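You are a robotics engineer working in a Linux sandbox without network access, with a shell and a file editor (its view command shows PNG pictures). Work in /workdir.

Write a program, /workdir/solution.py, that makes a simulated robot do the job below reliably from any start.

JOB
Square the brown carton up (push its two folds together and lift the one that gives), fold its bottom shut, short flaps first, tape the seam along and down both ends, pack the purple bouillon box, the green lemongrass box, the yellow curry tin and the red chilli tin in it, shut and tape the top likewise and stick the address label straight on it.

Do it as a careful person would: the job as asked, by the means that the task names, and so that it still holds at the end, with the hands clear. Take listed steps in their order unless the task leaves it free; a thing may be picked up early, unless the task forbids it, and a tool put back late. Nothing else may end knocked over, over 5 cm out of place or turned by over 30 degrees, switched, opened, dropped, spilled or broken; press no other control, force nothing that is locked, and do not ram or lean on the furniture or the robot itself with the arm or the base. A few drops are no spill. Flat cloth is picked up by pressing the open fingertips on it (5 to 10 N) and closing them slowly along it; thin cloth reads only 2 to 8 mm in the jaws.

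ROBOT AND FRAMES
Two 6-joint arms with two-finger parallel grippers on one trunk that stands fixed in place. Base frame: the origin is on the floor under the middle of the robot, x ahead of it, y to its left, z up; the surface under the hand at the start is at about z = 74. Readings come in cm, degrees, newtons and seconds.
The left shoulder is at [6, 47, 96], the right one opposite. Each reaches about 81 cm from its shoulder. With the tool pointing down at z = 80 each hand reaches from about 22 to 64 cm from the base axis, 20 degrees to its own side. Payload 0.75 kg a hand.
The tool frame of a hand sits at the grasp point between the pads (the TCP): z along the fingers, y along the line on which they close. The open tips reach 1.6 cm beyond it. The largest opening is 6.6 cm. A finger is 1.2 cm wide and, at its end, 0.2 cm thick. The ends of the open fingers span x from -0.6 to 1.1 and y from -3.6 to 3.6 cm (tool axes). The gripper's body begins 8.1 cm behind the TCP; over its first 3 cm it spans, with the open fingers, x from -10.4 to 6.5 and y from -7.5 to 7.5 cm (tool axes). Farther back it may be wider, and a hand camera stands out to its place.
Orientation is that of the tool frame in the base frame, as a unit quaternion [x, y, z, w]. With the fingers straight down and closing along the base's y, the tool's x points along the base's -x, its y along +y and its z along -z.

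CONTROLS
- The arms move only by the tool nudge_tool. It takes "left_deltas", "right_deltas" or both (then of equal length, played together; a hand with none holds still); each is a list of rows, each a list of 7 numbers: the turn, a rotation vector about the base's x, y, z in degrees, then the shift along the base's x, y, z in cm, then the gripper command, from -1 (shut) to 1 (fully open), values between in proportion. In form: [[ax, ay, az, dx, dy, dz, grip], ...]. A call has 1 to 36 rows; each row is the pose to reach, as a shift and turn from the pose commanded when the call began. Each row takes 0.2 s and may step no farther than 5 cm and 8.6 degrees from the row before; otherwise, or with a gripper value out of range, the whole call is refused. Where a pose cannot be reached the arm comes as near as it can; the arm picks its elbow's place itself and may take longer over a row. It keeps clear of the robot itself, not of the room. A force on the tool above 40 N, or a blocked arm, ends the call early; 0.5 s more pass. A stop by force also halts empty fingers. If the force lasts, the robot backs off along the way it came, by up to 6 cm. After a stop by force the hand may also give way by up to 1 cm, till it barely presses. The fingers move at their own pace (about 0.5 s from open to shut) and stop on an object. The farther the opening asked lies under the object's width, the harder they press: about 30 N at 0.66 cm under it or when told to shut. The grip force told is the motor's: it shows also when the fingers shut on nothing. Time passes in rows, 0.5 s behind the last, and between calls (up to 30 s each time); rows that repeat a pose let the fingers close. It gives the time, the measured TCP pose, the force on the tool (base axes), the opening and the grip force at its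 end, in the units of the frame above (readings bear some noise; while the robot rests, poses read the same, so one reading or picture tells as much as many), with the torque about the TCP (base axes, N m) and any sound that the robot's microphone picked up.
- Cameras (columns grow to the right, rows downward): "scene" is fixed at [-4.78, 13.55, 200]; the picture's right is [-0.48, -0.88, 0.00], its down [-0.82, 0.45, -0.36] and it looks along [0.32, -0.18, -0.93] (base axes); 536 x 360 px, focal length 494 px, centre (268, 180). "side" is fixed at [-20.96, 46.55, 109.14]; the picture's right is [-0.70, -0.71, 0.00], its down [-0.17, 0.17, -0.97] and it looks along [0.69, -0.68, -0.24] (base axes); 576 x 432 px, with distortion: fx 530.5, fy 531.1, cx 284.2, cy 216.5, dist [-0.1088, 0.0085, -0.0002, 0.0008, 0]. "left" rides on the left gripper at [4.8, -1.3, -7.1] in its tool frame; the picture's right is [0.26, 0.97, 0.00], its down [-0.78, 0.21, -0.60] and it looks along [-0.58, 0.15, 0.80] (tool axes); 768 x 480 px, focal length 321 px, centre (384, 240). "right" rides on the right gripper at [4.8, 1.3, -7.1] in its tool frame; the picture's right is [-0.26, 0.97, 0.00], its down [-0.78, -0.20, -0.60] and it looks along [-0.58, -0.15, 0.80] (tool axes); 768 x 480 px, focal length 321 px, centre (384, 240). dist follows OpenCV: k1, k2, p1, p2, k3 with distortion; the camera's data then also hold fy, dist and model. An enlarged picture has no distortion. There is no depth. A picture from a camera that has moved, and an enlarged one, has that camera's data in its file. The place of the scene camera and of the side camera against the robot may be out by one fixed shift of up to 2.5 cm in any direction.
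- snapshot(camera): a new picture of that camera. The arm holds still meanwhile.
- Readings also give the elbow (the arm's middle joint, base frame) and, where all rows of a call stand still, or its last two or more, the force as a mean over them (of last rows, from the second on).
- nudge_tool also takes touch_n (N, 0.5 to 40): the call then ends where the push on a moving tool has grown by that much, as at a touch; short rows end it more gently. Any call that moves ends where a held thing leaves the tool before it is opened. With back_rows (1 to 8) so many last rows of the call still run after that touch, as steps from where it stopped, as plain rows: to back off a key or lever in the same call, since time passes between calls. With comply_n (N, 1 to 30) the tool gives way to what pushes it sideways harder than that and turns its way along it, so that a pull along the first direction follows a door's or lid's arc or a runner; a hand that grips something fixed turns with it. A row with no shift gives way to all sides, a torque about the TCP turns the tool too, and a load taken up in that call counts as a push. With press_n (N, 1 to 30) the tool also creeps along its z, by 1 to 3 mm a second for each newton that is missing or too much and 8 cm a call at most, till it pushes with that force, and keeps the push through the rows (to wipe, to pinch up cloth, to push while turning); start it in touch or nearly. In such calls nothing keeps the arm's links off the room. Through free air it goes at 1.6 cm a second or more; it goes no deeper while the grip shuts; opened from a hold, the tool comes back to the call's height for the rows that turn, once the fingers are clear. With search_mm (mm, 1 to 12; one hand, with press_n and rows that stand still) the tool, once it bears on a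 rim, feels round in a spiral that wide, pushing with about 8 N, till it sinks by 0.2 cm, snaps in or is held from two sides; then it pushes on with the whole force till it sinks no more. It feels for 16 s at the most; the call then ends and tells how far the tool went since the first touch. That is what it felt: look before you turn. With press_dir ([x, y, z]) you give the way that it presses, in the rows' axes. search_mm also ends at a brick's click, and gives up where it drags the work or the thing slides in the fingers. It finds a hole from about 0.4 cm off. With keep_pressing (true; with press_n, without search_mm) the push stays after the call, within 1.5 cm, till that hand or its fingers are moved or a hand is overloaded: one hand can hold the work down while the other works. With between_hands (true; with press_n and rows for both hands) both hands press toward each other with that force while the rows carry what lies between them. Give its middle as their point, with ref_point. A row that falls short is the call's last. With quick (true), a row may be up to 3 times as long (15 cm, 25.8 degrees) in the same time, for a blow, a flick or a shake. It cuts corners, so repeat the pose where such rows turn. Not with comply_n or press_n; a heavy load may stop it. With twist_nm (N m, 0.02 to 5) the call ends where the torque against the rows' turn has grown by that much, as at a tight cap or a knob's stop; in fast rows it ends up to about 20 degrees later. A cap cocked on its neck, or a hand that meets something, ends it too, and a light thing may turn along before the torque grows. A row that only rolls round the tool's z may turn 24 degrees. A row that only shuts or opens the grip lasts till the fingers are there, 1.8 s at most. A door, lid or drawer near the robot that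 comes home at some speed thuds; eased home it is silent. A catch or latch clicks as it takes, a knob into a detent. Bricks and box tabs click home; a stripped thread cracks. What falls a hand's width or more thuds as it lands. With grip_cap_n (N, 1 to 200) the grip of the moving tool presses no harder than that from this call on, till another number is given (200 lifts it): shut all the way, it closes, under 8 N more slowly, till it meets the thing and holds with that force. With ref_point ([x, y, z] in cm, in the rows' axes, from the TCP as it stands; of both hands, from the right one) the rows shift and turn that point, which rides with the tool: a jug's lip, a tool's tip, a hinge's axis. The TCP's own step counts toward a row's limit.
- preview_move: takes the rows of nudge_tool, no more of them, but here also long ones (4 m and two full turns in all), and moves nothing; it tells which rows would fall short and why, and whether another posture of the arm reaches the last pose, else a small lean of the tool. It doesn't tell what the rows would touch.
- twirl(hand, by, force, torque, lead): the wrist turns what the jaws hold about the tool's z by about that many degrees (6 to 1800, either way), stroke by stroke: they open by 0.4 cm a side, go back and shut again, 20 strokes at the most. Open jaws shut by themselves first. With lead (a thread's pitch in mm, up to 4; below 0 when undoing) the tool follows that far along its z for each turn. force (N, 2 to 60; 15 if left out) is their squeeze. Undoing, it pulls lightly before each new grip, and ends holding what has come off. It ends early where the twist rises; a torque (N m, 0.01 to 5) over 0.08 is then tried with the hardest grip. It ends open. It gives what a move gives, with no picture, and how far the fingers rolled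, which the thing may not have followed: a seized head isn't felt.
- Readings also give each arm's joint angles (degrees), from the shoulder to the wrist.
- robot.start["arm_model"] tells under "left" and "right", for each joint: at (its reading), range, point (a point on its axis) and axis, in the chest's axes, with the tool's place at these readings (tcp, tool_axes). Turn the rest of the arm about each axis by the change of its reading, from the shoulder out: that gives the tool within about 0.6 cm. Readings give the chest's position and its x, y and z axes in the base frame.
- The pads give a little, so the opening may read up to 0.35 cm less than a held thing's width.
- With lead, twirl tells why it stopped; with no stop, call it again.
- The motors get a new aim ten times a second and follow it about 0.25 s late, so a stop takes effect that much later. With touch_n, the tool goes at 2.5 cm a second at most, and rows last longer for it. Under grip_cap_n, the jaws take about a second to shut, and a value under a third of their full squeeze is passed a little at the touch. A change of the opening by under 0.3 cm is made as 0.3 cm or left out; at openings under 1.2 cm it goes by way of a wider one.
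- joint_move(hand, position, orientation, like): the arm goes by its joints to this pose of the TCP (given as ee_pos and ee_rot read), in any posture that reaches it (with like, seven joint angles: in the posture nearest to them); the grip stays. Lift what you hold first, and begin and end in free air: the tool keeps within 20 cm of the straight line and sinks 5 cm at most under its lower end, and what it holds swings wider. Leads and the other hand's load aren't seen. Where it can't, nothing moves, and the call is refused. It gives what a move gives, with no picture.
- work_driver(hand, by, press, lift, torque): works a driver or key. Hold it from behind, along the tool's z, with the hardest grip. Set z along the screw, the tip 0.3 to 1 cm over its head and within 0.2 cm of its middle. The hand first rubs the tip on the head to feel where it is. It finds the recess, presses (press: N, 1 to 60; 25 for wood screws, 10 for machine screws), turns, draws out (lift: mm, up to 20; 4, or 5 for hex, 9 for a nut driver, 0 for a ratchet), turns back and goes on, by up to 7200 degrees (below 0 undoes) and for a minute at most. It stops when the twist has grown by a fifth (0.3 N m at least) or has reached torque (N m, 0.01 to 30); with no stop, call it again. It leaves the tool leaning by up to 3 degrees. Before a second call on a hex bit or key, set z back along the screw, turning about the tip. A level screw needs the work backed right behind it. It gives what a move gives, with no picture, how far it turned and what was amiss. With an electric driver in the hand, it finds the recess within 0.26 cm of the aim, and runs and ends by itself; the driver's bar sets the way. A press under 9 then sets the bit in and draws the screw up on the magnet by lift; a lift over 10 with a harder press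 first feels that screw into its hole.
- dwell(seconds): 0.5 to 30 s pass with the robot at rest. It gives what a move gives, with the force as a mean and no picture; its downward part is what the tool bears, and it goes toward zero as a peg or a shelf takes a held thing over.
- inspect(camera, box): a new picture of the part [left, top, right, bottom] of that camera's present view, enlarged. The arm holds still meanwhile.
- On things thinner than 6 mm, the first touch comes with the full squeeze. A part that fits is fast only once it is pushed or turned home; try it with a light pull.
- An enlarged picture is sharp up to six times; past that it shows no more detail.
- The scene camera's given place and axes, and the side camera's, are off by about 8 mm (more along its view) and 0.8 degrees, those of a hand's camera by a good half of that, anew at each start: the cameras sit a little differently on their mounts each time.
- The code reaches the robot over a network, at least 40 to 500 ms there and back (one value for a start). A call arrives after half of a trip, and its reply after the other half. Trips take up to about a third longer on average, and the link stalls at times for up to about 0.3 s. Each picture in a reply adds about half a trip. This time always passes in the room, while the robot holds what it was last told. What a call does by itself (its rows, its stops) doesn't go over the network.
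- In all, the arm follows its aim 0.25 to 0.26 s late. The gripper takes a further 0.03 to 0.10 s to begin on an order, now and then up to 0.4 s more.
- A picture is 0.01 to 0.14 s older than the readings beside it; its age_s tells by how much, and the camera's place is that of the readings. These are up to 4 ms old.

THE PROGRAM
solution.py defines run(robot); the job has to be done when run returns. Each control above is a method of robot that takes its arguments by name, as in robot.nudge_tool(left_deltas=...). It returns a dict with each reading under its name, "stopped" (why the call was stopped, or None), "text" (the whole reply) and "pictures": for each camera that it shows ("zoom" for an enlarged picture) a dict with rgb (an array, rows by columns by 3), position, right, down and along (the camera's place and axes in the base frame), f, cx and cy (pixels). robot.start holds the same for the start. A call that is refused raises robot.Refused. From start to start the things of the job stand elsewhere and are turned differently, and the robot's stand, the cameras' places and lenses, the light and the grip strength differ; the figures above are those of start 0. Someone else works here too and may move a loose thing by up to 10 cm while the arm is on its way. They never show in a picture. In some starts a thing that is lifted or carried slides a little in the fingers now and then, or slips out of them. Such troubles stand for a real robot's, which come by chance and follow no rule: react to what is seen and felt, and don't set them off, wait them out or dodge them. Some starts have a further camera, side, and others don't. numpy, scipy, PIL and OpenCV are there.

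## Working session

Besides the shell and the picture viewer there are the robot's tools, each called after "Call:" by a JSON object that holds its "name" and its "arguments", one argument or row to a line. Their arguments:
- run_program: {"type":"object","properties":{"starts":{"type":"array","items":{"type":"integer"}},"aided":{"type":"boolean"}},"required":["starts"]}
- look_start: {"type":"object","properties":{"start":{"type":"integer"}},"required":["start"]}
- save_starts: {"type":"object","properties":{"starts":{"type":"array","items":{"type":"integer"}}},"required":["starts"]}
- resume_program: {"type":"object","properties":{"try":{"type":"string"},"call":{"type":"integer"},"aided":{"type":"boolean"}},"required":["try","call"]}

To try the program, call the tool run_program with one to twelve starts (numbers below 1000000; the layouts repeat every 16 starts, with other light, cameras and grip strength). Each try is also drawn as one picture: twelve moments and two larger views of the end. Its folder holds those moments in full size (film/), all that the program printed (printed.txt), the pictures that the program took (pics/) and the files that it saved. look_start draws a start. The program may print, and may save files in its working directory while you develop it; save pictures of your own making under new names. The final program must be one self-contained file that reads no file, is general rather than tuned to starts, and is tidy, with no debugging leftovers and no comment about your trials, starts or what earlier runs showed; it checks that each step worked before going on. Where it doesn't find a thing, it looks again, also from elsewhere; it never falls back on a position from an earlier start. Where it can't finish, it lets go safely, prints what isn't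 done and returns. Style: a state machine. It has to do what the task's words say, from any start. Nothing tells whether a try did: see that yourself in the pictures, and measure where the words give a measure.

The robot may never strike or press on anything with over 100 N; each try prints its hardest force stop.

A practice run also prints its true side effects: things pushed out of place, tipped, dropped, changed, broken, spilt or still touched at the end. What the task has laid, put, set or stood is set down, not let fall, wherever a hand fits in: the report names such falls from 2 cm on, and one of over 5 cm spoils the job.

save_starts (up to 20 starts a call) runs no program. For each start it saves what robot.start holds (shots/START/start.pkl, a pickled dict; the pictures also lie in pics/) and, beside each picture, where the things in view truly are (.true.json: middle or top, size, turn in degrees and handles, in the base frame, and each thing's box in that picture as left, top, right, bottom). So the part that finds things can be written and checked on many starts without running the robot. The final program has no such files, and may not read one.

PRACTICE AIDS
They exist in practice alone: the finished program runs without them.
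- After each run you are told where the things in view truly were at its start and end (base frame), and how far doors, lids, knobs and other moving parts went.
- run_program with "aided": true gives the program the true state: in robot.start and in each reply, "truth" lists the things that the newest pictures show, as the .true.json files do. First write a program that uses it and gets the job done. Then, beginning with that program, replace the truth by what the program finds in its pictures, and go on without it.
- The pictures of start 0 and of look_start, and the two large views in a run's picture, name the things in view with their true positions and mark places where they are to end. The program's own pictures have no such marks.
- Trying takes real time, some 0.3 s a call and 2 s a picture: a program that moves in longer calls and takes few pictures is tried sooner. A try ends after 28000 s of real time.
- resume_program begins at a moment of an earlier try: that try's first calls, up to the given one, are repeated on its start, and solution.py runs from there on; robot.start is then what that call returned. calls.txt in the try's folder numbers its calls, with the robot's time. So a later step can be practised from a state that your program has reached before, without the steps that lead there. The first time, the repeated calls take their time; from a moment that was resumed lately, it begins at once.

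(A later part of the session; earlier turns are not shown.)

```bash
cd /workdir && cat src/p5_bench.py
```

```text
# ----------------------------------------------------------------- the bench

class Bench:
    """What is known of the table: finds the things and moves the goods about."""

    def __init__(self, robot):
        self.hands = Hands(robot)
        self.eyes = Eyes(self.hands)
        self.left, self.right = self.hands.arms
        self.goods, self.flat, self.gun, self.label = new_things()
        self.packed, self.box = [], None
        self.edge, self.work = None, None
        self.put_back = None

    @property
    def loose(self):
        return [good for good in self.goods if good not in self.packed]

    def note(self, thing):
        self.hands.obstacles[thing.name] = thing.blocks()

    def park(self, *arms):
        for arm in arms:
            if np.abs(arm.reading - PARKED).max() > 5:
                arm.travel(PARKED + arm.offset)

    def peek(self, arm, target, sides):
        """A hand camera's picture of a point, from one of the offsets in sides."""
        poses = [arm.look_pose(target + side, target, heading(a) + Z / 5) for side in sides for a in range(0, 360, 30)]
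        poses = [T for T in poses if self.hands.allows(arm, [T], room=3)]
        if not poses:
            raise Trouble('no place to look from')
        arm.goto([arm.choose(poses, lambda T: [T])])
        return self.eyes.hand(arm)

    def views(self, region, arms):
        """Pictures of a region: from the scene camera, again with the free arms out of its way, then from their cameras."""
        yield self.eyes.scene()
        self.park(*arms)
        yield self.eyes.scene()
        x0, x1, y0, y1 = region
        for y in np.interp((0.5, 0.2, 0.8), (0, 1), (y0, y1)):
            target = V((x0 + x1) / 2, y, TABLE)
            arm = min(arms, key=lambda arm: norm(arm.shoulder - target))
            yield self.peek(arm, target, [unit((arm.shoulder - target) * (1, 1, 0)) * d + Z * 38 for d in (10, 18, 26)])
            self.park(arm)

    def confirm(self, thing, view, place):
        """Measure a thing that a picture suggests at a place."""
        if place is None:
            return False
        close = view if view.arm else self.eyes.scene(at(thing.posed(place), thing.solids))
        if thing.fit([close], place, 1.0):
            self.note(thing)
            return True
        return False

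    def locate(self, things, arms):
        missing = list(things)
        for view in self.views(np.array([t.region for t in things]).mean(0), arms):
            missing = [t for t in missing if not self.confirm(t, view, t.seek(view))]
            if not missing:
                return
        raise Trouble('did not find the ' + ' and the '.join(t.name for t in missing))

    def sight(self, thing, arm):
        """A last look with the hand that is about to take a thing."""
        expected, views = thing.place, [self.eyes.hand(arm)]
        if not (thing.fit(views, expected, 0.6, 10) or thing.fit(views + [self.eyes.scene(thing.points)], expected, 0.6, 10)):
            raise Trouble(f'the {thing.name} is not where it was')
        self.note(thing)

    def see_box(self, *arms, unsure=(), needed=True):
        """Fit the carton to the scene camera's picture and to those of the given hands."""
        views = [self.eyes.scene(self.box.points)] + [self.eyes.hand(arm) for arm in arms]
        found = self.box.fit(views, unsure) or needed and self.box.fit([self.eyes.scene()] + views, unsure, wide=True)
        if needed and not found:
            raise Trouble('the carton does not look as it should')
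        self.note(self.box)
        return found

    # Moving the goods

    def grasps(self, good, arm, place, kinds):
        """The grasps (tool poses in the thing's frame) by which an arm can take a good at a place."""
        for lean, off in kinds:
            for side in good.sides(20):
                K = good.grasp(side, lean, off)
                T = on_table(*place) @ K
                if self.hands.allows(arm, [shifted(T, Z * 6), T], [good.name], good.width + 1.7):
                    yield K

    def packing_grasps(self, good, place):
        return self.grasps(good, self.right, place, [(30, 0), (18, 0)] if good.round else [(8, 0.7), (0, 2), (14, 0)])

    def moving_grasps(self, good, arm, place):
        return self.grasps(good, arm, place, [(15, 0), (30, 0)] if good.round else [(0, 0), (15, 0), (0, 2), (28, 1)])

    def packable(self, good, place):
        return next(self.packing_grasps(good, place), None) is not None

    def free_places(self, good, keep_clear):
        """Places on the table with room for a good, the nearest first."""
        blocks, places = self.hands.blocks([good.name]), []
        for x in np.arange(self.edge + 2.5, 60, 1.5):
            for y in np.arange(-30, 22, 1.5):
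                for yaw in [0] if good.round else range(0, 180, 15):
                    hull = at(on_table(x, y, yaw), good.hull[good.hull[:, 2] == 0] + Z)
                    if hull[:, 0].min() > self.edge - 0.5 and hull[:, 0].max() < 62 and hull[:, 1].max() < 22:
                        room = min(distance(blocks, hull).min(), distance(keep_clear, hull).min() + 1.2)
                        if room > 1.5:
                            places.append((norm(good.place[:2] - (x, y)) - 2.5 * min(room, 4), x, y, yaw))
        return [V(*place[1:]) for place in sorted(places)]

    def plan_move(self, good, keep_clear, suits):
        """Arm, grasp and goal for moving a good to a place that suits, or None."""
        grasps = [(arm, K) for arm in self.hands.arms for K in self.moving_grasps(good, arm, good.place)]
        for place in self.free_places(good, keep_clear) if grasps else ():
            if suits(place):
                for arm, K in grasps:
                    for yaw in good.sides(40):
                        T = on_table(*place + (0, 0, yaw)) @ K
                        if self.hands.allows(arm, [shifted(T, Z * 6), T], [good.name], good.width + 1.7):
                            return arm, K, place + (0, 0, yaw)
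        return None

    def take(self, good, arm, K):
        other = self.left if arm is self.right else self.right
        self.park(other)
        arm.grip(min(OPEN, good.width + 1.7), hold=0)
        arm.goto([shifted(good.pose @ K, Z * 6), good.pose @ K])
        arm.move(shifted(good.pose @ K, Z * 4.5))
        self.sight(good, arm)
        T = good.pose @ K
        arm.move(shifted(T, Z * 2.8))
        arm.settle(shifted(T, Z * 2.8), 1)
        arm.shift(-Z * 2.8, cm=1.0, loaded=True)
        arm.grip(0, hold=3, grip_cap_n=12)
        if abs(arm.width - good.width) > 0.8:
            raise Trouble(f'missed the {good.name}')
        K = inv(good.pose) @ arm.pose
        arm.held, origin = at(inv(K), good.hull), good.place
        self.put_back = lambda: self.set_down(good, arm, K, origin)
        del self.hands.obstacles[good.name]
        arm.shift(Z * 6, cm=2, carrying=True)

    def check_grip(self, good, arm):
        if abs(arm.width - good.width) > 0.8:
            self.put_back = None
            raise Trouble(f'lost the {good.name}')

    def release(self, good, arm):
        self.put_back, arm.held = None, np.zeros((0, 3))
        arm.grip(min(OPEN, good.width + 1.0), grip_cap_n=200)

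    def set_down(self, good, arm, K, place):
        self.check_grip(good, arm)
        T = on_table(*place) @ K
        arm.goto([shifted(T, Z * 6), T])
        self.check_grip(good, arm)
        arm.move([shifted(T, Z * 1.5), shifted(T, Z * 0.7), T], cm=1.5, loaded=True, carrying=True)
        self.release(good, arm)
        good.place = place
        self.note(good)
        arm.shift(Z * 7, loaded=True)

    def move_good(self, good, arm, K, place):
        self.take(good, arm, K)
        self.set_down(good, arm, K, place)
        self.park(arm)

    def move_aside(self, good, keep_clear):
        """Take a good out of the way, to a place from which it can be packed later."""
        takeable = lambda place: self.packable(good, place) or any(True for _ in self.moving_grasps(good, self.left, place))
        plan = good is self.loose[0] and self.plan_move(good, keep_clear, lambda place: self.packable(good, place))
        plan = plan or self.plan_move(good, keep_clear, takeable)
        if plan:
            self.move_good(good, *plan)
        return bool(plan)

    def bring_in_reach(self, good):
        """Move a good to where the right hand can take it, after moving one that blocks this."""
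        keep_clear, suits = self.box.blocks(), lambda place: self.packable(good, place)
        plan = self.plan_move(good, keep_clear, suits)
        if plan:
            return self.move_good(good, *plan)
        for other in self.loose[1:]:
            del self.hands.obstacles[other.name]
            plan = self.plan_move(good, keep_clear, suits)
            self.note(other)
            wanted = plan and [block(on_table(*place), (-7.5, 7.5), (-6, 6), (0, 5)) for place in (plan[2], good.place)]
            if plan and self.move_aside(other, keep_clear + wanted):
                return None
        raise Trouble(f'no way to get at the {good.name}')
```

```bash
cd /workdir && sed -n 1,345p src/p6_job.py
```

```text
# ------------------------------------------------------------------- the job

TASKS = ('square the carton', 'fold its bottom', 'tape its bottom', 'pack the goods', 'fold its top', 'tape its top', 'stick the label on')
PINCH_U, SCOOP_TILT, TUBE = 13.0, 50, 25.2


class Job(Bench):
    """Each state is a method that does one step, checks it and names the next state."""

    # Where to go on after trouble in a state, if not in the same one.
    AFTER_TROUBLE = dict(calibrate='survey', stand_up='make_room', square='make_room', long_flaps='short_flaps',
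                         fetch_gun='review', tape='review', return_gun='review', check_tape='review')

    def __init__(self, robot):
        super().__init__(robot)
        self.done, self.depth, self.gun_home, self.gun_grip = 0, None, None, None

    def run(self, state='survey'):
        troubles = []
        while state:
            try:
                state = getattr(self, state)()
            except (Trouble, self.hands.robot.Refused) as trouble:
                print(f'{state}: {trouble}')
                troubles.append((state, self.done, len(self.packed)))
                self.let_go()
                if troubles.count(troubles[-1]) > 4 or len(troubles) > 20:
                    print('Not done: ' + ', '.join(TASKS[self.done:]) + '.')
                    return
                state = self.AFTER_TROUBLE.get(state, state)
        print('The carton is packed, taped and labelled.')

    def let_go(self):
        """Put down what is held, open the hands and take them away; each part is tried whatever the others do."""
        def clear(arm):
            arm.held = np.zeros((0, 3))
            arm.goal = arm.pose
            arm.grip(min(OPEN, arm.width + 2.5), grip_cap_n=200)
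            if self.hands.room(arm, arm.q) < 3:
                back = shifted(arm.goal, -4 * arm.goal[:3, 2])
                arm.move([back, shifted(back, Z * 6)], cm=1.5, loaded=True)
        put_back, self.put_back = self.put_back, None
        for step in [put_back] * bool(put_back) + [lambda: clear(self.right), lambda: clear(self.left),
                                                   lambda: self.park(self.right), lambda: self.park(self.left)]:
            try:
                step()
            except (Trouble, self.hands.robot.Refused) as trouble:
                print(f'while letting go: {trouble}')

    # Looking round

    def survey(self):
        self.eyes.forget()
        self.hands.obstacles = {'unseen': [block(np.eye(4), (19, 85), (-100, 100), (0, 84))]}
        self.park(self.left, self.right)
        for view in self.views(self.flat.region, self.hands.arms):
            place = self.flat.seek(view)
            if place is not None:
                self.eyes.errors[30:] = place
                if self.eyes.calibrate(view if view.arm else self.eyes.scene(at(on_table(*place), FLAT_CARTON), 9), FLAT_CARTON):
                    return 'calibrate'
        raise Trouble('did not find the flat carton')

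    def calibrate(self):
        """Picture the carton from widely different postures, which shows each joint's offset."""
        middle, rng = at(on_table(*self.eyes.errors[30:]), (7.5, 0, 0)), np.random.default_rng(1)
        for arm in self.hands.arms:
            postures = []
            while len(postures) < 40:
                eye = middle + rng.uniform((-24, -25, 22), (14, 25, 38)) + Y * 8 * arm.sign
                T = arm.look_pose(eye, middle + rng.normal(0, (4, 4, 0)), heading(rng.uniform(0, 360)) + Z * rng.uniform(-0.3, 0.5))
                postures += [q for q in arm.postures(T) if arm.margin(q) > 8 and abs(q[3]) < 120 and self.hands.room(arm, q) > 5][:1]
            spread, chosen = np.array(postures) * (1, 1, 1, 0.6, 1, 0.3), [0]
            while len(chosen) < 9:
                chosen.append(int(np.linalg.norm(spread[:, None] - spread[chosen], axis=2).min(1).argmax()))
            fitted = 0
            while chosen:
                k = min(chosen, key=lambda k: np.abs(postures[k] - arm.q).sum())
                chosen.remove(k)
                arm.travel(postures[k])
                self.hands.call('dwell', seconds=0.5)
                fitted += self.eyes.calibrate(self.eyes.hand(arm), FLAT_CARTON)
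            self.park(arm)
            if fitted < 6:
                raise Trouble(f'the {arm.side} camera\'s pictures of the carton do not agree')
        return 'take_stock'

    def take_stock(self):
        for things in ([self.flat], self.goods + [self.label], [self.gun]):
            self.locate(things, self.hands.arms)
        del self.hands.obstacles['unseen']
        self.edge = min(thing.points[:, 0].min() for thing in self.goods + [self.flat])
        self.work = V(np.clip(self.edge + 11.5, 40, 41), -15, -42)
        return 'make_room'

    # Squaring the carton

    @staticmethod
    def scoop_pose(T, v, z):
        return T @ tip_pose(aim(tilt(Y, SCOOP_TILT), X), V(PINCH_U, v, z), 3.5)

    @staticmethod
    def raising(T, table, *stages, width=OPEN, deeper=0.0):
        """Tool poses under the carton's near edge, by its angle and by how far its far edge has slid on."""
        return [T @ tip_pose(aim(tilt(Y, min(SCOOP_TILT, 88 - a)), X),
                             V(PINCH_U, 13.6 + slid, table + 0.35) - (24.7 - deeper) * V(0, cosd(a), -sind(a)), width / 2 + 0.2) for a, slid in stages]

    def sweep(self, place):
        """Places that the flat carton passes on its way to a new one."""
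        return [place_of(blend(self.flat.posed(self.flat.place) @ pose(p=7.5 * X), on_table(*place) @ pose(p=7.5 * X), t) @ pose(p=-7.5 * X))
                for t in np.linspace(0, 1, 5)]

    def in_the_way(self, blocks):
        return [good for good in self.goods if distance(blocks, at(good.pose, good.hull)).min() < 0.4]

    def scoop_place(self):
        """The nearest place of the flat carton at which the right hand has room to scoop it up."""
        rim = grid(*self.flat.extents[0][:2], (1, 1), 9)[::9]
        fixed, now = self.gun.blocks() + self.label.blocks(), at(self.flat.pose, rim)
        low, high = np.minimum(now.min(0), (0, -49, 0)), np.maximum(now.max(0), (63, 20, 99))
        room = min(0.8, distance(fixed, now).min() - 0.05)
        moves = [(np.hypot(x, y) + 0.3 * abs(a), x, y, a) for x in np.arange(-3, 18, 1.5) for y in np.arange(-12, 13, 1.5) for a in range(-24, 41, 4)]
        best = None
        for cost, x, y, a in sorted(moves):
            if best and cost > best[0]:
                break
            middle = at(self.flat.pose, 7.5 * X) + (x, y, 0)
            place = place_of(pose(turn(Z, self.flat.place[2] + a), middle) @ pose(p=-7.5 * X))
            T, spare = on_table(*place), 0.9 * (cost > 0)
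            start = self.scoop_pose(T, -14.3, 0)
            if start[0, 3] < self.edge - 1.5 + spare or distance(FURNITURE[1:] + fixed, at(start, self.right.shapes[-1])).min() < 0.5 + spare:
                continue
            if self.right.plan([start] + self.raising(T, 0, (0, 0), (50, 1.9), (88, -14)))[0] < 5 + spare * 3:
                continue
            way = self.sweep(place)
            swept = np.vstack([at(on_table(*p), rim) for p in way])
            if distance(fixed, swept).min() > room and (swept >= low - 0.1).all() and (swept <= high + 0.1).all():
                blocks = [b for p in way[1:] if cost > 0 for b in self.flat.blocks(p)] + [block(T, (2, 22), (-28, -12), (0, 5))]
                cost += 7 * len(self.in_the_way(blocks))
                if not best or cost < best[0]:
                    best = cost, place, blocks
        if not best:
            raise Trouble('no room to pick the carton up')
        return best[1:]

    def make_room(self):
        """Clear the goods from where the carton is worked on, and draw it to where it can be picked up."""
        self.park(self.left, self.right)
        self.locate([self.flat] + self.goods, self.hands.arms)
        place, needed = self.scoop_place()
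        needed += [block(on_table(*self.work), (-15, 15), (-15, 15), (0, 18), 15)]
        blocking = self.in_the_way(needed)
        if blocking:
            if not any(self.move_aside(good, needed) for good in blocking):
                raise Trouble('no free place for the goods')
            return 'make_room'
        if norm(place - self.flat.place) < 0.1:
            return 'stand_up'
        arm, old = self.right, self.flat.place
        away = bearing(at(self.flat.pose, 7.5 * X) - arm.shoulder) - old[2]
        K = tip_pose(aim(tilt(heading(away), 15), -heading(away)), V(7.5, 0, 1.0))
        arm.grip(OPEN, hold=0)
        arm.goto([shifted(self.flat.pose @ K, Z * 6), on_table(*place) @ K])
        self.sight(self.flat, arm)
        arm.move(shifted(self.flat.pose @ K, Z * 1.0))
        arm.feel(-Z, 3)
        sink = arm.goal[2, 3] - (self.flat.pose @ K)[2, 3] - 0.3
        arm.move([shifted(on_table(*p) @ K, Z * sink) for p in self.sweep(place)], cm=1, deg=3, loaded=True)
        arm.shift(Z * 7, loaded=True)
        self.park(arm)
        self.locate([self.flat], self.hands.arms)
        if norm(self.flat.place - place) > 0.7 * norm(old - place) + 0.7:
            raise Trouble('the carton did not follow the hand')
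        return 'make_room'

    def stand_up(self):
        """Slide a finger under the back flap where it overhangs, raise the carton on its far edge and grip it."""
        arm = self.right
        arm.grip(OPEN, hold=0)
        T = self.flat.pose
        arm.goto([self.scoop_pose(T, -14.3, 8), self.scoop_pose(T, -14.3, 0), self.scoop_pose(T, -10, 0),
                  T @ pose(aim(-Z, X), (PINCH_U, 0, 26))])
        self.sight(self.flat, arm)
        T = self.flat.pose
        arm.move([self.scoop_pose(T, -14.3, 4), self.scoop_pose(T, -14.3, 1.0)])
        table = at(arm.feel(-Z, 3), (0, 3.5, TIP))[2] - TABLE
        hover = self.scoop_pose(T, -14.3, table + 0.35)
        arm.move([shifted(hover, Z * 0.55), hover], loaded=True)
        arm.settle(hover)
        arm.shift(T[:3, 1] * 3.2, cm=0.5, loaded=True)
        arm.move(self.raising(T, table, (3, 0.4), (10, 0.7), (20, 1.0), (30, 1.3), (40, 1.6), (50, 1.9)), cm=0.9, loaded=True)
        widths = np.r_[np.linspace(OPEN, 0, 13)[1:], 0, 0, 0]
        arm.play([self.raising(T, table, (50, 1.9), width=w, deeper=0.5)[0] for w in widths], widths, loaded=True)
        if arm.width < 0.06:
            raise Trouble('the flap slipped off the finger')
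        arm.move(self.raising(T, table, (60, -3), (75, -8), (88, -14), width=0), cm=2, loaded=True, carrying=True)
        arm.shift(Z * (TABLE + TUBE - 0.9 - arm.tip[2]), cm=0.5, loaded=True)
        arm.grip(1.4)
        arm.shift(-Z * 3, cm=0.5, loaded=True)
        arm.grip(0, hold=2)
        if arm.width < 0.06:
            raise Trouble('missed the flap')
        self.depth = TABLE + TUBE - arm.tip[2]
        del self.hands.obstacles['carton']
        return 'square'

    def square(self):
        """With the carton in the air, push its left fold round until the creases stay square; then set it down."""
        left, right = self.hands.arms
        tip_level = TABLE + TUBE - self.depth
        back = pose(turn(Z, -45), (43, -11, TABLE + 7))
        held = lambda T: T @ tip_pose(aim(-Z, X), Z * (tip_level - TABLE))
        right.move([shifted(blend(right.goal, held(back), 0.15), Z * 5), held(back)], carrying=True)
        self.hands.obstacles['carton'] = [block(back, (-25, 14), (-1.5, 1.5), (0, TUBE))]

        def post(angle, off=0.0):
            along, out = -heading(angle), heading(angle + 90)
            pointing = -60 + 0.45 * (wrap(bearing(-out) - 45) + 60)
            return tip_pose(aim(heading(pointing), -Z), at(back, -9 * X + 11 * along + (0.4 + off) * out + Z * (TUBE - 9)))
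        left.grip(0, hold=0)
        left.goto([shifted(post(0, 8), Z * 6), post(0, 6)] + [post(a) for a in range(0, 140, 20)])
        left.move([post(0, 6), post(0, 1)])
        self.box, first = Box((0, 0, -45), 88, False), 0
        for _ in range(3):
            left.move([post(a) for a in np.linspace(first, 152, 12)], cm=2, hold=5, loaded=True)
            left.move([post(a) for a in np.linspace(152, 85, 6)[1:]] + [post(80, 3)], loaded=True)
            first = 80
        left.move(post(80, 8))
        down = on_table(*self.work) @ pose(p=(-2, 7.68, 0))
        self.hands.move({left: shifted(left.goal, V(-3, 14, 4)), right: held(down)}, cm=1.5, loaded=True)
        right.grip(4)
        right.move(down @ tip_pose(aim(tilt(Y, 20), X), Z * (TUBE + 3)), loaded=True)
        self.box = Box(self.work, 88, False)
        self.note(self.box)
        self.park(left, right)
        self.see_box()
        if abs(self.box.state[3] - 90) > 9:
            raise Trouble('the carton is not square')
        self.done = 1
        return 'short_flaps'

    # Folding

    def pinch_flap(self, arm, k, x, leans, goal=None, angles=()):
        """Take hold of a flap in a way that lets the hand carry the carton to a goal and turn the flap to the angles.
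        Gives the tool's pose in the hinge's frame as a function of the flap's angle."""
        hinge, a0 = self.box.hinge(k), self.box.flaps[k]
        then = hinge if goal is None else on_table(*goal) @ inv(self.box.pose) @ hinge
        path = lambda how: ([hinge @ flap_pinch(a0, *how, r, x) for r in (10.5, 5.3)]
                            + [then @ flap_pinch(a, *how, 5.3, x) for a in (a0, *angles)])
        how = arm.choose([(camera, lean) for camera in (1, -1) for lean in leans], path)
        arm.grip(5, hold=0)
        arm.goto(path(how))
        self.see_box(arm)
        arm.move(self.box.hinge(k) @ flap_pinch(self.box.flaps[k], *how, 5.3, x), cm=1.5)
        arm.grip(0)
        if arm.width < 0.06:
            raise Trouble('missed the flap')
        return lambda a, r=5.3: flap_pinch(a, *how, r, x)

    def centre_box(self):
        """Slide the carton by its front flap to where both hands can work on it."""
        box, arm = self.box, self.right
        if norm(box.state[:2] - self.work[:2]) < 1.5 and abs(wrap(box.state[2] - self.work[2])) < 5:
            return
        pinch = self.pinch_flap(arm, FRONT, 3, (-30, -15, 0, 15, 30), self.work)
        start, K = box.pose, inv(box.pose) @ arm.goal
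        arm.move([blend(start, on_table(*self.work), t) @ K for t in np.linspace(0, 1, 7)[1:]], cm=2, loaded=True)
        box.state[:3] = self.work
        arm.grip(3)
        arm.move(box.hinge(FRONT) @ pinch(box.flaps[FRONT], 12), loaded=True)
        self.see_box(arm)

    def short_flaps(self):
        """Fold each short flap right round to its wall, so that it stays level; the other hand steadies the carton."""
        left, right = self.hands.arms
        box = self.box
        self.see_box(unsure=range(4))
        self.centre_box()
        if box.flaps[RIGHT] < 8:
            pinch = self.pinch_flap(right, RIGHT, 0, (0,), angles=(50,))
            hinge = box.hinge(RIGHT)
            right.move([hinge @ pinch(a) for a in (17, 34, 50)], deg=6, hold=2, loaded=True)
            right.move([hinge @ pinch(a) for a in (35, 20)], hold=0, loaded=True)
            right.grip(OPEN, hold=0)
            right.move(shifted(hinge @ pinch(10), Z * 4.5), loaded=True)
            box.flaps[RIGHT] = 20
            self.see_box(right, unsure=[RIGHT])
        self.hands.move({}, {left: OPEN, right: OPEN}, hold=0)
        ready = lambda camera, first, out: [fingertip(on_flap(first, r, 1.2, -1.5 * camera), camera, out) for r in (10.5, 5.6)]
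        stop = lambda camera, off: fingertip(V(-1.5 * camera, -0.45 - off, -1.2), camera, 35)
        first = {k: np.clip(box.flaps[k] - 8, -10, 60) for k in (LEFT, RIGHT)}
        paths = {(right, RIGHT): lambda c: ready(c, first[RIGHT], 20) + [T for _, T, _ in tuck(c, first[RIGHT], 20)],
                 (left, LEFT): lambda c: [stop(c, 5), stop(c, 0)] + [T for _, T, _ in tuck(c, first[LEFT], 35)]}
        camera = {}
        for (arm, k), path in paths.items():
            placed = lambda c: [box.hinge(k) @ T for T in path(c)]
            camera[k] = arm.choose((1, -1), placed)
            arm.goto(placed(camera[k]))
        self.see_box(left, right)
        self.hands.move({left: [box.hinge(LEFT) @ stop(camera[LEFT], off) for off in (2, 0)],
                         right: box.hinge(RIGHT) @ ready(camera[RIGHT], first[RIGHT], 20)[1]}, cm=1.5)
        way_back = {}
        for arm, k, out in ((right, RIGHT, 20), (left, LEFT, 35)):
            if arm is left:
                box.flaps[RIGHT] = 150
                self.see_box(left, needed=False)
                left.move([box.hinge(k) @ T for T in (stop(camera[k], 1.5), ready(camera[k], first[k], out)[1])], loaded=True)
            rows = [(a, box.hinge(k) @ T, width) for a, T, width in tuck(camera[k], first[k], out)]
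            _, poses, widths = zip(*rows + rows[-1:] * 4)
            arm.play(poses, widths, loaded=True)
            rows = [row[1:] for row in rows[::-1] if row[0] >= 88]
            way_back[arm] = rows + [(shifted(rows[-1][0], Z * z), OPEN) for z in (2, 4, 6, 7)]
        self.hands.play({arm: [T for T, _ in rows] for arm, rows in way_back.items()},
                        {arm: [w for _, w in rows] for arm, rows in way_back.items()}, loaded=True)
        box.flaps[[LEFT, RIGHT]] = 87
        self.hands.move({left: shifted(left.goal, Z * 3 - 7 * box.hinge(LEFT)[:3, 1]), right: shifted(right.goal, Z * 2 - 5 * box.hinge(RIGHT)[:3, 1] - 2 * box.pose[:3, 1])})
        self.see_box(left, right, unsure=(LEFT, RIGHT))
        if box.flaps[[LEFT, RIGHT]].min() < 72:
            raise Trouble('a short flap has sprung back')
        return 'long_flaps'

    def long_flaps(self):
        """The left hand holds the back flap while the right one shuts the front flap; then it shuts its own and holds both down."""
        left, right = self.hands.arms
        box = self.box

        def front(a, off=0.1):
            p = on_flap(a, np.interp(a, (50, 90), (5.5, 5.3)), off, 1.5) + give(a, 2.2)
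            return box.hinge(FRONT) @ fingertip(p, -1, np.interp(a, (50, 90), (22, 28)))

        def back(a, roll, width, r=5.3, ahead=0.0, off=0.0):
            R = aim(tilt(-X, 45), X)
            return box.hinge(BACK) @ tip_pose(turn(X, -roll) @ R, on_flap(a, r, off, 5) + Y * ahead, -np.sign(R[1, 1]) * width / 2)
        self.hands.move({}, {left: 5, right: OPEN}, hold=0)
        a, b = min(box.flaps[FRONT], 45), min(box.flaps[BACK], 45)
        right.goto([front(a, 4), front(a), front(45), front(90)])
        around = lambda: back(b, b, 0, off=-BOARD / 2)
        left.goto([around() @ pose(p=-6.5 * Z), around(), back(70, 70, 0), back(90, 0, 4.5)])
        self.see_box(left, right)
        a, b = min(box.flaps[FRONT], 45), min(box.flaps[BACK], 45)
        self.hands.move({left: around(), right: front(a, 1.5)}, cm=1.5)
        left.grip(0)
```

```bash
cd /workdir && sed -n 346,680p src/p6_job.py
```

```text
        if left.width < 0.06:
            raise Trouble('missed the back flap')
        left.move(back(2, 2, BOARD), loaded=True)
        right.move([front(x) for x in np.r_[np.arange(a, 88, 15), 90, 96]], cm=0.8, loaded=True)
        left.move([back(x, x, BOARD, ahead=x / 66) for x in np.linspace(0, 70, 5)[1:]], deg=6, loaded=True)
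        rows = [(back(70 + 3 * k, 70 - 7 * k, min(4.5, 0.3 + 0.6 * k), ahead=1 + 0.6 * min(k, 3)), min(4.5, 0.3 + 0.6 * k)) for k in range(1, 11)]
        rows += [(back(x, 0, 4.5, r, ahead), 4.5) for x, r, ahead in ((108, 5.3, 2), (115, 5.8, 1.3), (120, 6, 1), (120, 6, 1), (120, 6, 1))]
        left.play(*zip(*rows), loaded=True)
        right.shift(Z * 10 - 3 * box.pose[:3, 1], loaded=True)
        box.flaps[:] = 90
        self.note(box)
        self.park(right)
        self.see_box(left, unsure=(FRONT, BACK))
        if box.flaps[[FRONT, BACK]].min() < 80:
            raise Trouble('a long flap is not shut')
        self.done = 5 if box.upright else 2
        return 'fetch_gun'

    # Taping

    def gun_lift(self, home):
        """From the grip on the lying gun's handle: up, half round so that the camera is below, and tilted out."""
        arm, box = self.right, self.box
        grip, R = home[:3, 3], home[:3, :3]
        radial = unit((grip - arm.shoulder) * (1, 1, 0))
        above, aside = arm.shoulder + radial * 38 + Z * 21, at(box.pose, (21, -4, box.top + 24))
        path = [pose(R, grip + (above - grip) * (1 - cosd(a), 1 - cosd(a), sind(a))) for a in (20, 40, 60, 90)]
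        total = (box.state[2] - 90 - bearing(R[:, 0])) % 360 - 360 * (np.cross(radial, R[:, 0])[2] < 0)
        path += [pose(turn(Z, total * k / 4) @ R, above + (aside - above) * k / 8) for k in range(1, 5)]
        return path + [pose(box.pose[:3, :3] @ aim(tilt(Y, 70), -Y), aside)]

    def fetch_gun(self):
        """Lift the gun by its handle, so that it hangs nose down, and measure how it hangs."""
        arm, gun = self.right, self.gun
        self.locate([gun], [arm])
        grip = lambda twist: gun.pose @ pose(aim(-Z, heading(twist)), (-11.4, -1.8, GUN_LEVEL + 0.1))
        path = lambda twist: [shifted(grip(twist), Z * 9), grip(twist)] + self.gun_lift(grip(twist))
        twist = max(range(-16, 17, 2), key=lambda twist: min(arm.plan(path(twist))[0], 4) - abs(twist) / 10)
        arm.grip(OPEN, hold=0)
        arm.goto(path(twist))
        self.sight(gun, arm)
        arm.move(grip(twist), cm=1.5)
        arm.grip(0, grip_cap_n=200)
        if not 1.4 < arm.width < 3:
            raise Trouble('missed the gun\'s handle')
        self.gun_home, self.put_back = grip(twist), self.lay_gun
        self.gun_grip = pose(aim(V(1, 0, -1), X), (-11.4, -1.8, -0.4))
        arm.move(self.gun_lift(self.gun_home), deg=8, loaded=True, carrying=True)
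        del self.hands.obstacles[gun.name]
        for wide in (True, False):
            arm.move(self.with_gun(18, -1, -5), cm=2.5, deg=4, hold=3, loaded=True, carrying=True)
            self.see_gun(wide)
        return 'tape'

    def with_gun(self, x, z, lean):
        return self.box.pose @ pose(p=Z * self.box.top) @ gun_pose(x, z, lean) @ self.gun_grip

    def see_gun(self, wide):
        """Fit the gun's pose in the hand; it swivels about the line between the pads."""
        tool, G = self.right.pose, inv(self.gun_grip)
        views = [self.eyes.hand(self.left), self.eyes.scene(at(tool @ G, GUN_TAPE), 8)]
        model = lambda x: at(tool @ nudged(x, np.zeros(3)) @ G, GUN_TAPE)
        start = likeliest(views, 'tape', model, [V(0, 0, 0, 0, a, 0) for a in (sorted(range(-24, 25, 2), key=abs) if wide else [0])])
        fit = Fit(views, 'tape', model, start, (0.6, 0.3, 0.6, 1.5, 3, 1.5), 16)
        if fit.share < 0.4 or fit.count < 25:
            raise Trouble('cannot see how the gun hangs')
        self.gun_grip = inv(nudged(fit.x, np.zeros(3)) @ G)

    def tape(self):
        """Roll the tape up the right wall, along the seam and down the left wall, then tip the blade into it."""
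        left, right = self.hands.arms
        top = self.box.pose @ pose(p=Z * self.box.top)
        right.move(self.with_gun(15.5, -4.5, -10), cm=1.5, hold=2, loaded=True, carrying=True)
        sag = Z * right.lag[2]

        def roll(*waypoints, **how):
            right.move([shifted(self.with_gun(*w), sag) for w in waypoints], loaded=True, carrying=True, **how)
        roll((12.3, -4.8, -10), (10.3, -4.8, -10), cm=1, hold=2)
        roll((10.3, -0.6, -10), (9.8, -0.2, -10), (8, -0.2, -3), (1, -0.2, 0), cm=0.6)
        brace = lambda y, z: top @ tip_pose(aim(tilt(V(0.45, -1, 0), 52), -Z), V(-4, y, z))
        left.shift(Z * 7, cm=1.5, loaded=True)
        left.move([shifted(left.goal, top[:3, :3] @ V(-3, 6, 1)), brace(12, 5), brace(5.8, 2)], 0)
        left.move(brace(6.8, -3.5), cm=1, loaded=True)
        roll((-9.5, -0.2, 0), cm=0.8)
        roll(*[(-9.7 - lean / 104, 0.2, lean) for lean in (13, 26, 39, 52)], cm=2, deg=4)
        roll((-12.8, 0.5, 52), (-13, -0.7, 52), (-10.3, -1.5, 52), (-9.8, -2.7, 52), (-9.3, -4, 52), cm=0.6, deg=3)
        for lean in (40, 30, 22):
            roll((-9.3, -4.3, lean), cm=0.7, deg=3)
            if 'snap' in self.hands.heard:
                break
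        roll((-14.5, -3.5, 35), (-15, 2.5, 42), cm=1.5)
        left.move([brace(8, 4), brace(16, 6)], loaded=True)
        return 'return_gun'

    def lay_gun(self):
        """Set the gun's nose on the table where it lay, and lower the handle."""
        arm, home = self.right, self.gun_home
        if arm.width < 1.4:
            raise Trouble('the gun has slipped from the hand')
        x = at(inv(self.box.pose), at(arm.pose @ inv(self.gun_grip), ROLLER))[0]
        out = min(4, 46 - norm((home[:3, 3] - arm.shoulder)[:2]))
        lay = [shifted(home, home[:3, 0] * s + Z * (z - 3)) for s, z in
               ((out, 31), (out, 25.5), (out - 6.3, 22.6), (out - 11.7, 18.5), ((out - 11.7) / 2, 13), (0, 6.8), (0, 3.2))]
        over = [self.with_gun(max(x, -11), 4, 25 * (x < 0)), self.with_gun(max(x, 0), 4, 0), self.with_gun(14, 4, 0)]
        arm.move(over + self.gun_lift(home)[-2:2:-1] + lay[:1], deg=8, loaded=True, carrying=True)
        arm.move(lay[1:], cm=1.5, loaded=True, carrying=True)
        arm.grip(OPEN)
        arm.shift(Z * 11, loaded=True)
        self.gun.place = place_of(home @ pose(np.diag([1, -1, -1]), (11.4, -1.8, 0)))
        self.note(self.gun)

    def return_gun(self):
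        self.park(self.left)
        self.put_back = None
        self.lay_gun()
        self.park(self.right)
        self.locate([self.gun], [self.right])
        return 'check_tape'

    def check_tape(self):
        box = self.box
        self.see_box()
        seam = at(box.pose, [(x, y, box.top) for x in np.arange(-10.5, 11, 0.5) for y in (-0.7, 0.7)])
        shares = [coverage(self.eyes.scene(box.points), 'tape', seam)]
        for arm in self.hands.arms:
            end = at(box.pose, [(-11.35 * arm.sign, y, box.top - z) for z in (0.8, 1.6, 2.4, 3.2) for y in (-0.7, 0.7)])
            sides = [box.pose[:3, :3] @ V(-x * arm.sign, y, 14) for x in (11, 16) for y in (-6, 0, 6)]
            shares.append(coverage(self.peek(arm, end.mean(0), sides), 'tape', end))
            self.park(arm)
        if None in shares or min(shares) < 0.85:
            raise Trouble('the tape does not cover the seam and both ends')
        self.done = 6 if box.upright else 3
        return 'stick_label' if box.upright else 'turn_over'

    def review(self):
        """After trouble with the taping: fold again if the flaps have opened, else hold the carton for another strip."""
        box, left = self.box, self.left
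        self.see_box(unsure=(FRONT, BACK))
        if box.flaps[[FRONT, BACK]].min() < 75:
            return 'long_flaps'
        press = lambda z: box.pose @ tip_pose(aim(tilt(X, 45), -X), V(-5, 0, box.top + z))
        left.grip(4.5, hold=0)
        left.goto([press(5), press(-3)])
        left.move(press(-3), cm=1, loaded=True)
        return 'fetch_gun'

    # Turning over and packing

    def turn_over(self):
        """Clasp two opposite edges, roll the carton over about the line between the hands and set it down."""
        box, corner = self.box, V(11.35 - 3.3 * sind(40), 3.3 * cosd(40) - 7.85, 0)
        self.see_box()

        def clasp(arm, middle, line, roll, pitch, press):
            B = pose(turn(heading(line), roll) @ turn(Z, line - bearing(corner)), middle)
            inward = arm.sign * heading(-40)
            R = B[:3, :3] @ aim(inward, Z)
            return tip_pose(turn(np.cross(Z, R[:, 2]), 90 - pitch) @ R, at(B, -arm.sign * corner + inward * press))

        def legs(way):
            a, b, c = at(box.pose, Z * 11.5), V(43, -8, TABLE + 23), V(*self.work[:2], TABLE + 6.4)
            line, last = box.state[2] + bearing(corner), self.work[2] + bearing(corner)
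            return [[(a + Z * 5, line, 0, 50, -5.5), (a, line, 0, 50, -4.5)], [(a, line, 0, 50, 1.3)],
                    [(a + Z * 5, line, 0, 50, 1.3), (b, -85, 0, 90, 1.6)], [(b, -85, way * r, 90, 1.6) for r in range(30, 181, 30)],
                    [(c + Z * 7, last, 180, 50, 1.3), (c, last, 180, 50, 1.3)],
                    [(c, last, 180, 50, -1), (c + Z * 2, last, 180, 48, -4.5), (c + Z * 8, last, 180, 48, -7)]]
        path = lambda arm, way: [clasp(arm, *x) for leg in legs(way) for x in leg]
        way = max((1, -1), key=lambda way: min(arm.plan(path(arm, way))[0] for arm in self.hands.arms))
        self.hands.move({}, {arm: OPEN for arm in self.hands.arms}, hold=0)
        for arm in self.hands.arms:
            arm.goto(path(arm, way))
        self.see_box(*self.hands.arms)
        for k, (leg, cm) in enumerate(zip(legs(way), (2, 1, 2, 2, 1.5, 1.5))):
            self.hands.move({arm: [clasp(arm, *x) for x in leg] for arm in self.hands.arms}, cm=cm, deg=6, loaded=k > 0)
        self.box = Box(self.work + (0, 0, 2 * bearing(corner)), 90, True)
        self.note(self.box)
        return 'open_top'

    def open_top(self):
        """Bend the long flaps outward, so that the hand fits in."""
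        left, right = self.hands.arms
        box = self.box
        self.park(left, right)
        self.see_box(unsure=range(4))
        self.centre_box()
        pinches = {right: (FRONT, self.pinch_flap(right, FRONT, 3, (-30, -15, 0, 15, 30), angles=(-55,))),
                   left: (BACK, self.pinch_flap(left, BACK, 5, (45,), angles=(-55,)))}
        flare = lambda angles, r=5.3, **how: self.hands.move(
            {arm: [box.hinge(k) @ shifted(pinch(a, r), Y * min(0, a + 20) / 15 * (arm is left)) for a in angles]
             for arm, (k, pinch) in pinches.items()}, loaded=True, **how)
        flare((-20, -37, -55), deg=5, hold=6)
        flare((-37, -24))
        self.hands.move({}, {left: 4, right: 4}, loaded=True)
        flare((-24,), 12.5)
        box.flaps[[FRONT, BACK]] = -24
        self.note(box)
        self.park(left, right)
        self.see_box()
        if box.flaps[[FRONT, BACK]].max() > -14:
            raise Trouble('the top does not stay open')
        return 'pack'

    def packing_path(self, good, K, facing, roll):
        """Tool poses down into the carton: the boxes lie side by side in its middle, clear of the short flaps' swing,
        and each tin stands on a box. The hand rolls to reach a side while its body stays between the flaps."""
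        under = next((g for g in self.packed if g.row == good.row), None) if good.round else None
        x, y = at(inv(self.box.pose), under.pose[:3, 3])[:2] * (1, good.row) if under else (0, 3.25)
        path = []
        for z, share in ((19.5 - good.level, 0), (8, 0), (4, 1), (0, 1)):
            T = pose(turn(X, roll * good.row * share) @ turn(Z, facing - bearing(K[:3, 0])))
            foot = V(np.clip(x, -0.5, 0.5), np.clip(y, 3, 4) * good.row * share, good.level + z - at(T, good.hull)[:, 2].min())
            path.append(self.box.pose @ shifted(T, foot) @ K)
        return path

    def pack(self):
        arm, box, good = self.right, self.box, self.loose[0]
        self.park(self.left, self.right)
        self.see_box()
        if self.find_inside(good, arm, glance=True):
            return 'pack' if self.loose else 'short_flaps'
        self.locate(self.loose, self.hands.arms)
        grasps = list(self.packing_grasps(good, good.place))
        if not grasps:
            self.bring_in_reach(good)
            return 'pack'
        K = arm.choose(grasps, lambda K: [good.pose @ K])
        self.take(good, arm, K)
        good.level = self.floor_for(good)

        def worth(how):
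            path = self.packing_path(good, K, *how)
            hand = np.vstack([at(T, arm.shapes[round(good.width + 1)]) for T in dense(path, 1.5)])
            return min(distance(box.shell(), hand).min(), 1.5) - how[1] / 40 + min(arm.plan(path)[0], 5)
        try:
            how = max([(facing, roll) for facing in (0, 180) for roll in range(4, 21, 2)], key=worth)
            arm.goto(self.packing_path(good, K, *how))
            self.check_grip(good, arm)
            self.see_box(arm)
            path = self.packing_path(good, K, *how)
            arm.move(path[0])
            arm.settle(path[0], 1)
            path = [shifted(T, arm.lag) for T in path]
            arm.move(path[1], cm=2, carrying=True)
            arm.move(path[2:], cm=1.2, loaded=True, carrying=True)
        finally:
            good.level = 0.0
        self.release(good, arm)
        arm.move(path[2::-1], cm=2, loaded=True)
        if not self.find_inside(good, arm):
            raise Trouble(f'the {good.name} is not in the carton')
        return 'pack' if self.loose else 'short_flaps'

    def floor_for(self, good):
        return 2 * BOARD + sum(g.height for g in self.packed if g.row == good.row)

    def find_inside(self, good, arm, glance=False):
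        """Look into the carton for a good; one that is found there counts as packed."""
        x, y = self.box.state[:2]
        target = V(x, y, TABLE + 3)
        view = self.eyes.scene(self.box.points) if glance else self.peek(arm, target, [Z * 31 + heading(a) * 2 for a in (0, 180)])
        good.level = self.floor_for(good)
        place = good.seek(view, (x - 10, x + 10, y - 10, y + 10))
        if place is None or (np.abs(at(inv(self.box.pose), V(*place[:2], 0))[:2]) > (10, 6.5)).any():
            good.level = 0.0
            return False
        good.place = place
        good.fit([view], place)
        self.hands.obstacles.pop(good.name, None)
        self.packed.append(good)
        self.done = 3 if self.loose else 4
        return True

    # The label

    def stick_label(self):
        """Draw the label off its feeder, lay it along the back flap and dab it down with the other hand."""
        left, right = self.hands.arms
        box, label = self.box, self.label
        self.see_box()
        self.locate([label], self.hands.arms)
        flat_hand = aim(tilt(X, 65), -Y)
        end = lambda x, z=0.0: label.pose @ tip_pose(flat_hand, V(x - 5.7, 0, 7.5 + z))
        left.grip(3.5, hold=0)
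        left.goto([end(-5, 3), end(-3), end(1.3), end(-8, 15)])
        self.sight(label, left)
        left.move(end(-2.5))
        left.settle(end(-2.5), 1)
        left.shift(label.pose[:3, 0] * 3.8, cm=1)
        left.grip(0)
        left.move([end(-2, 1.5), end(-6, 6), end(-8, 15)], cm=0.9, loaded=True)
        top = lambda: box.pose @ pose(p=(0, 3, box.top))
        lay = lambda x, z: top() @ tip_pose(flat_hand, V(x, 0, z))
        dab = lambda x, z: top() @ tip_pose(aim(tilt(V(-1, 1, 0), 25), -Y), V(x, 0, z))
        right.grip(0, hold=0)
        right.goto([dab(11, 9), dab(3, 0), dab(-4, 0)])
        left.held = grid((-4, 4), (-7, 7), (2, 12), 3)
        left.goto([lay(-2.5, 13), lay(-4.4, 0.6)])
        self.see_box(right, needed=False)
        left.move(lay(-2.5, 11))
        left.move([lay(-2.5, 6.3), lay(-3.5, 4), lay(-4.4, 0.6)], cm=0.8, loaded=True)
        left.held = np.zeros((0, 3))
        right.move([dab(3.8, 3), dab(3.8, -0.6), dab(3.8, -0.6), dab(3.8, 1.5), dab(0, 1.5), dab(0, -0.6)], cm=1.2, loaded=True)
        left.grip(0.8)
        left.move(lay(-8, 1.2), cm=0.5, loaded=True)
        left.move(lay(-14, 6))
        for x in (-2.5, -4.6):
            right.move([shifted(right.goal, Z * 2.1), dab(x, 1.5), dab(x, -0.6)], cm=1.2, loaded=True)
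        right.shift(Z * 8, loaded=True)
        self.park(left, right)
        return 'check_label'

    def check_label(self):
        box, label = self.box, self.label
        self.see_box()
        label.level = box.top - 7.5
        if not label.fit([self.eyes.scene(box.points)], place_of(box.pose @ pose(p=3 * Y)), 2.0, 25):
            raise Trouble('the label is not on the carton')
        if abs(wrap(label.place[2] - box.state[2])) > 6:
            raise Trouble('the label is askew')
        self.done = 7
        return None


def run(robot):
    Job(robot).run()
```

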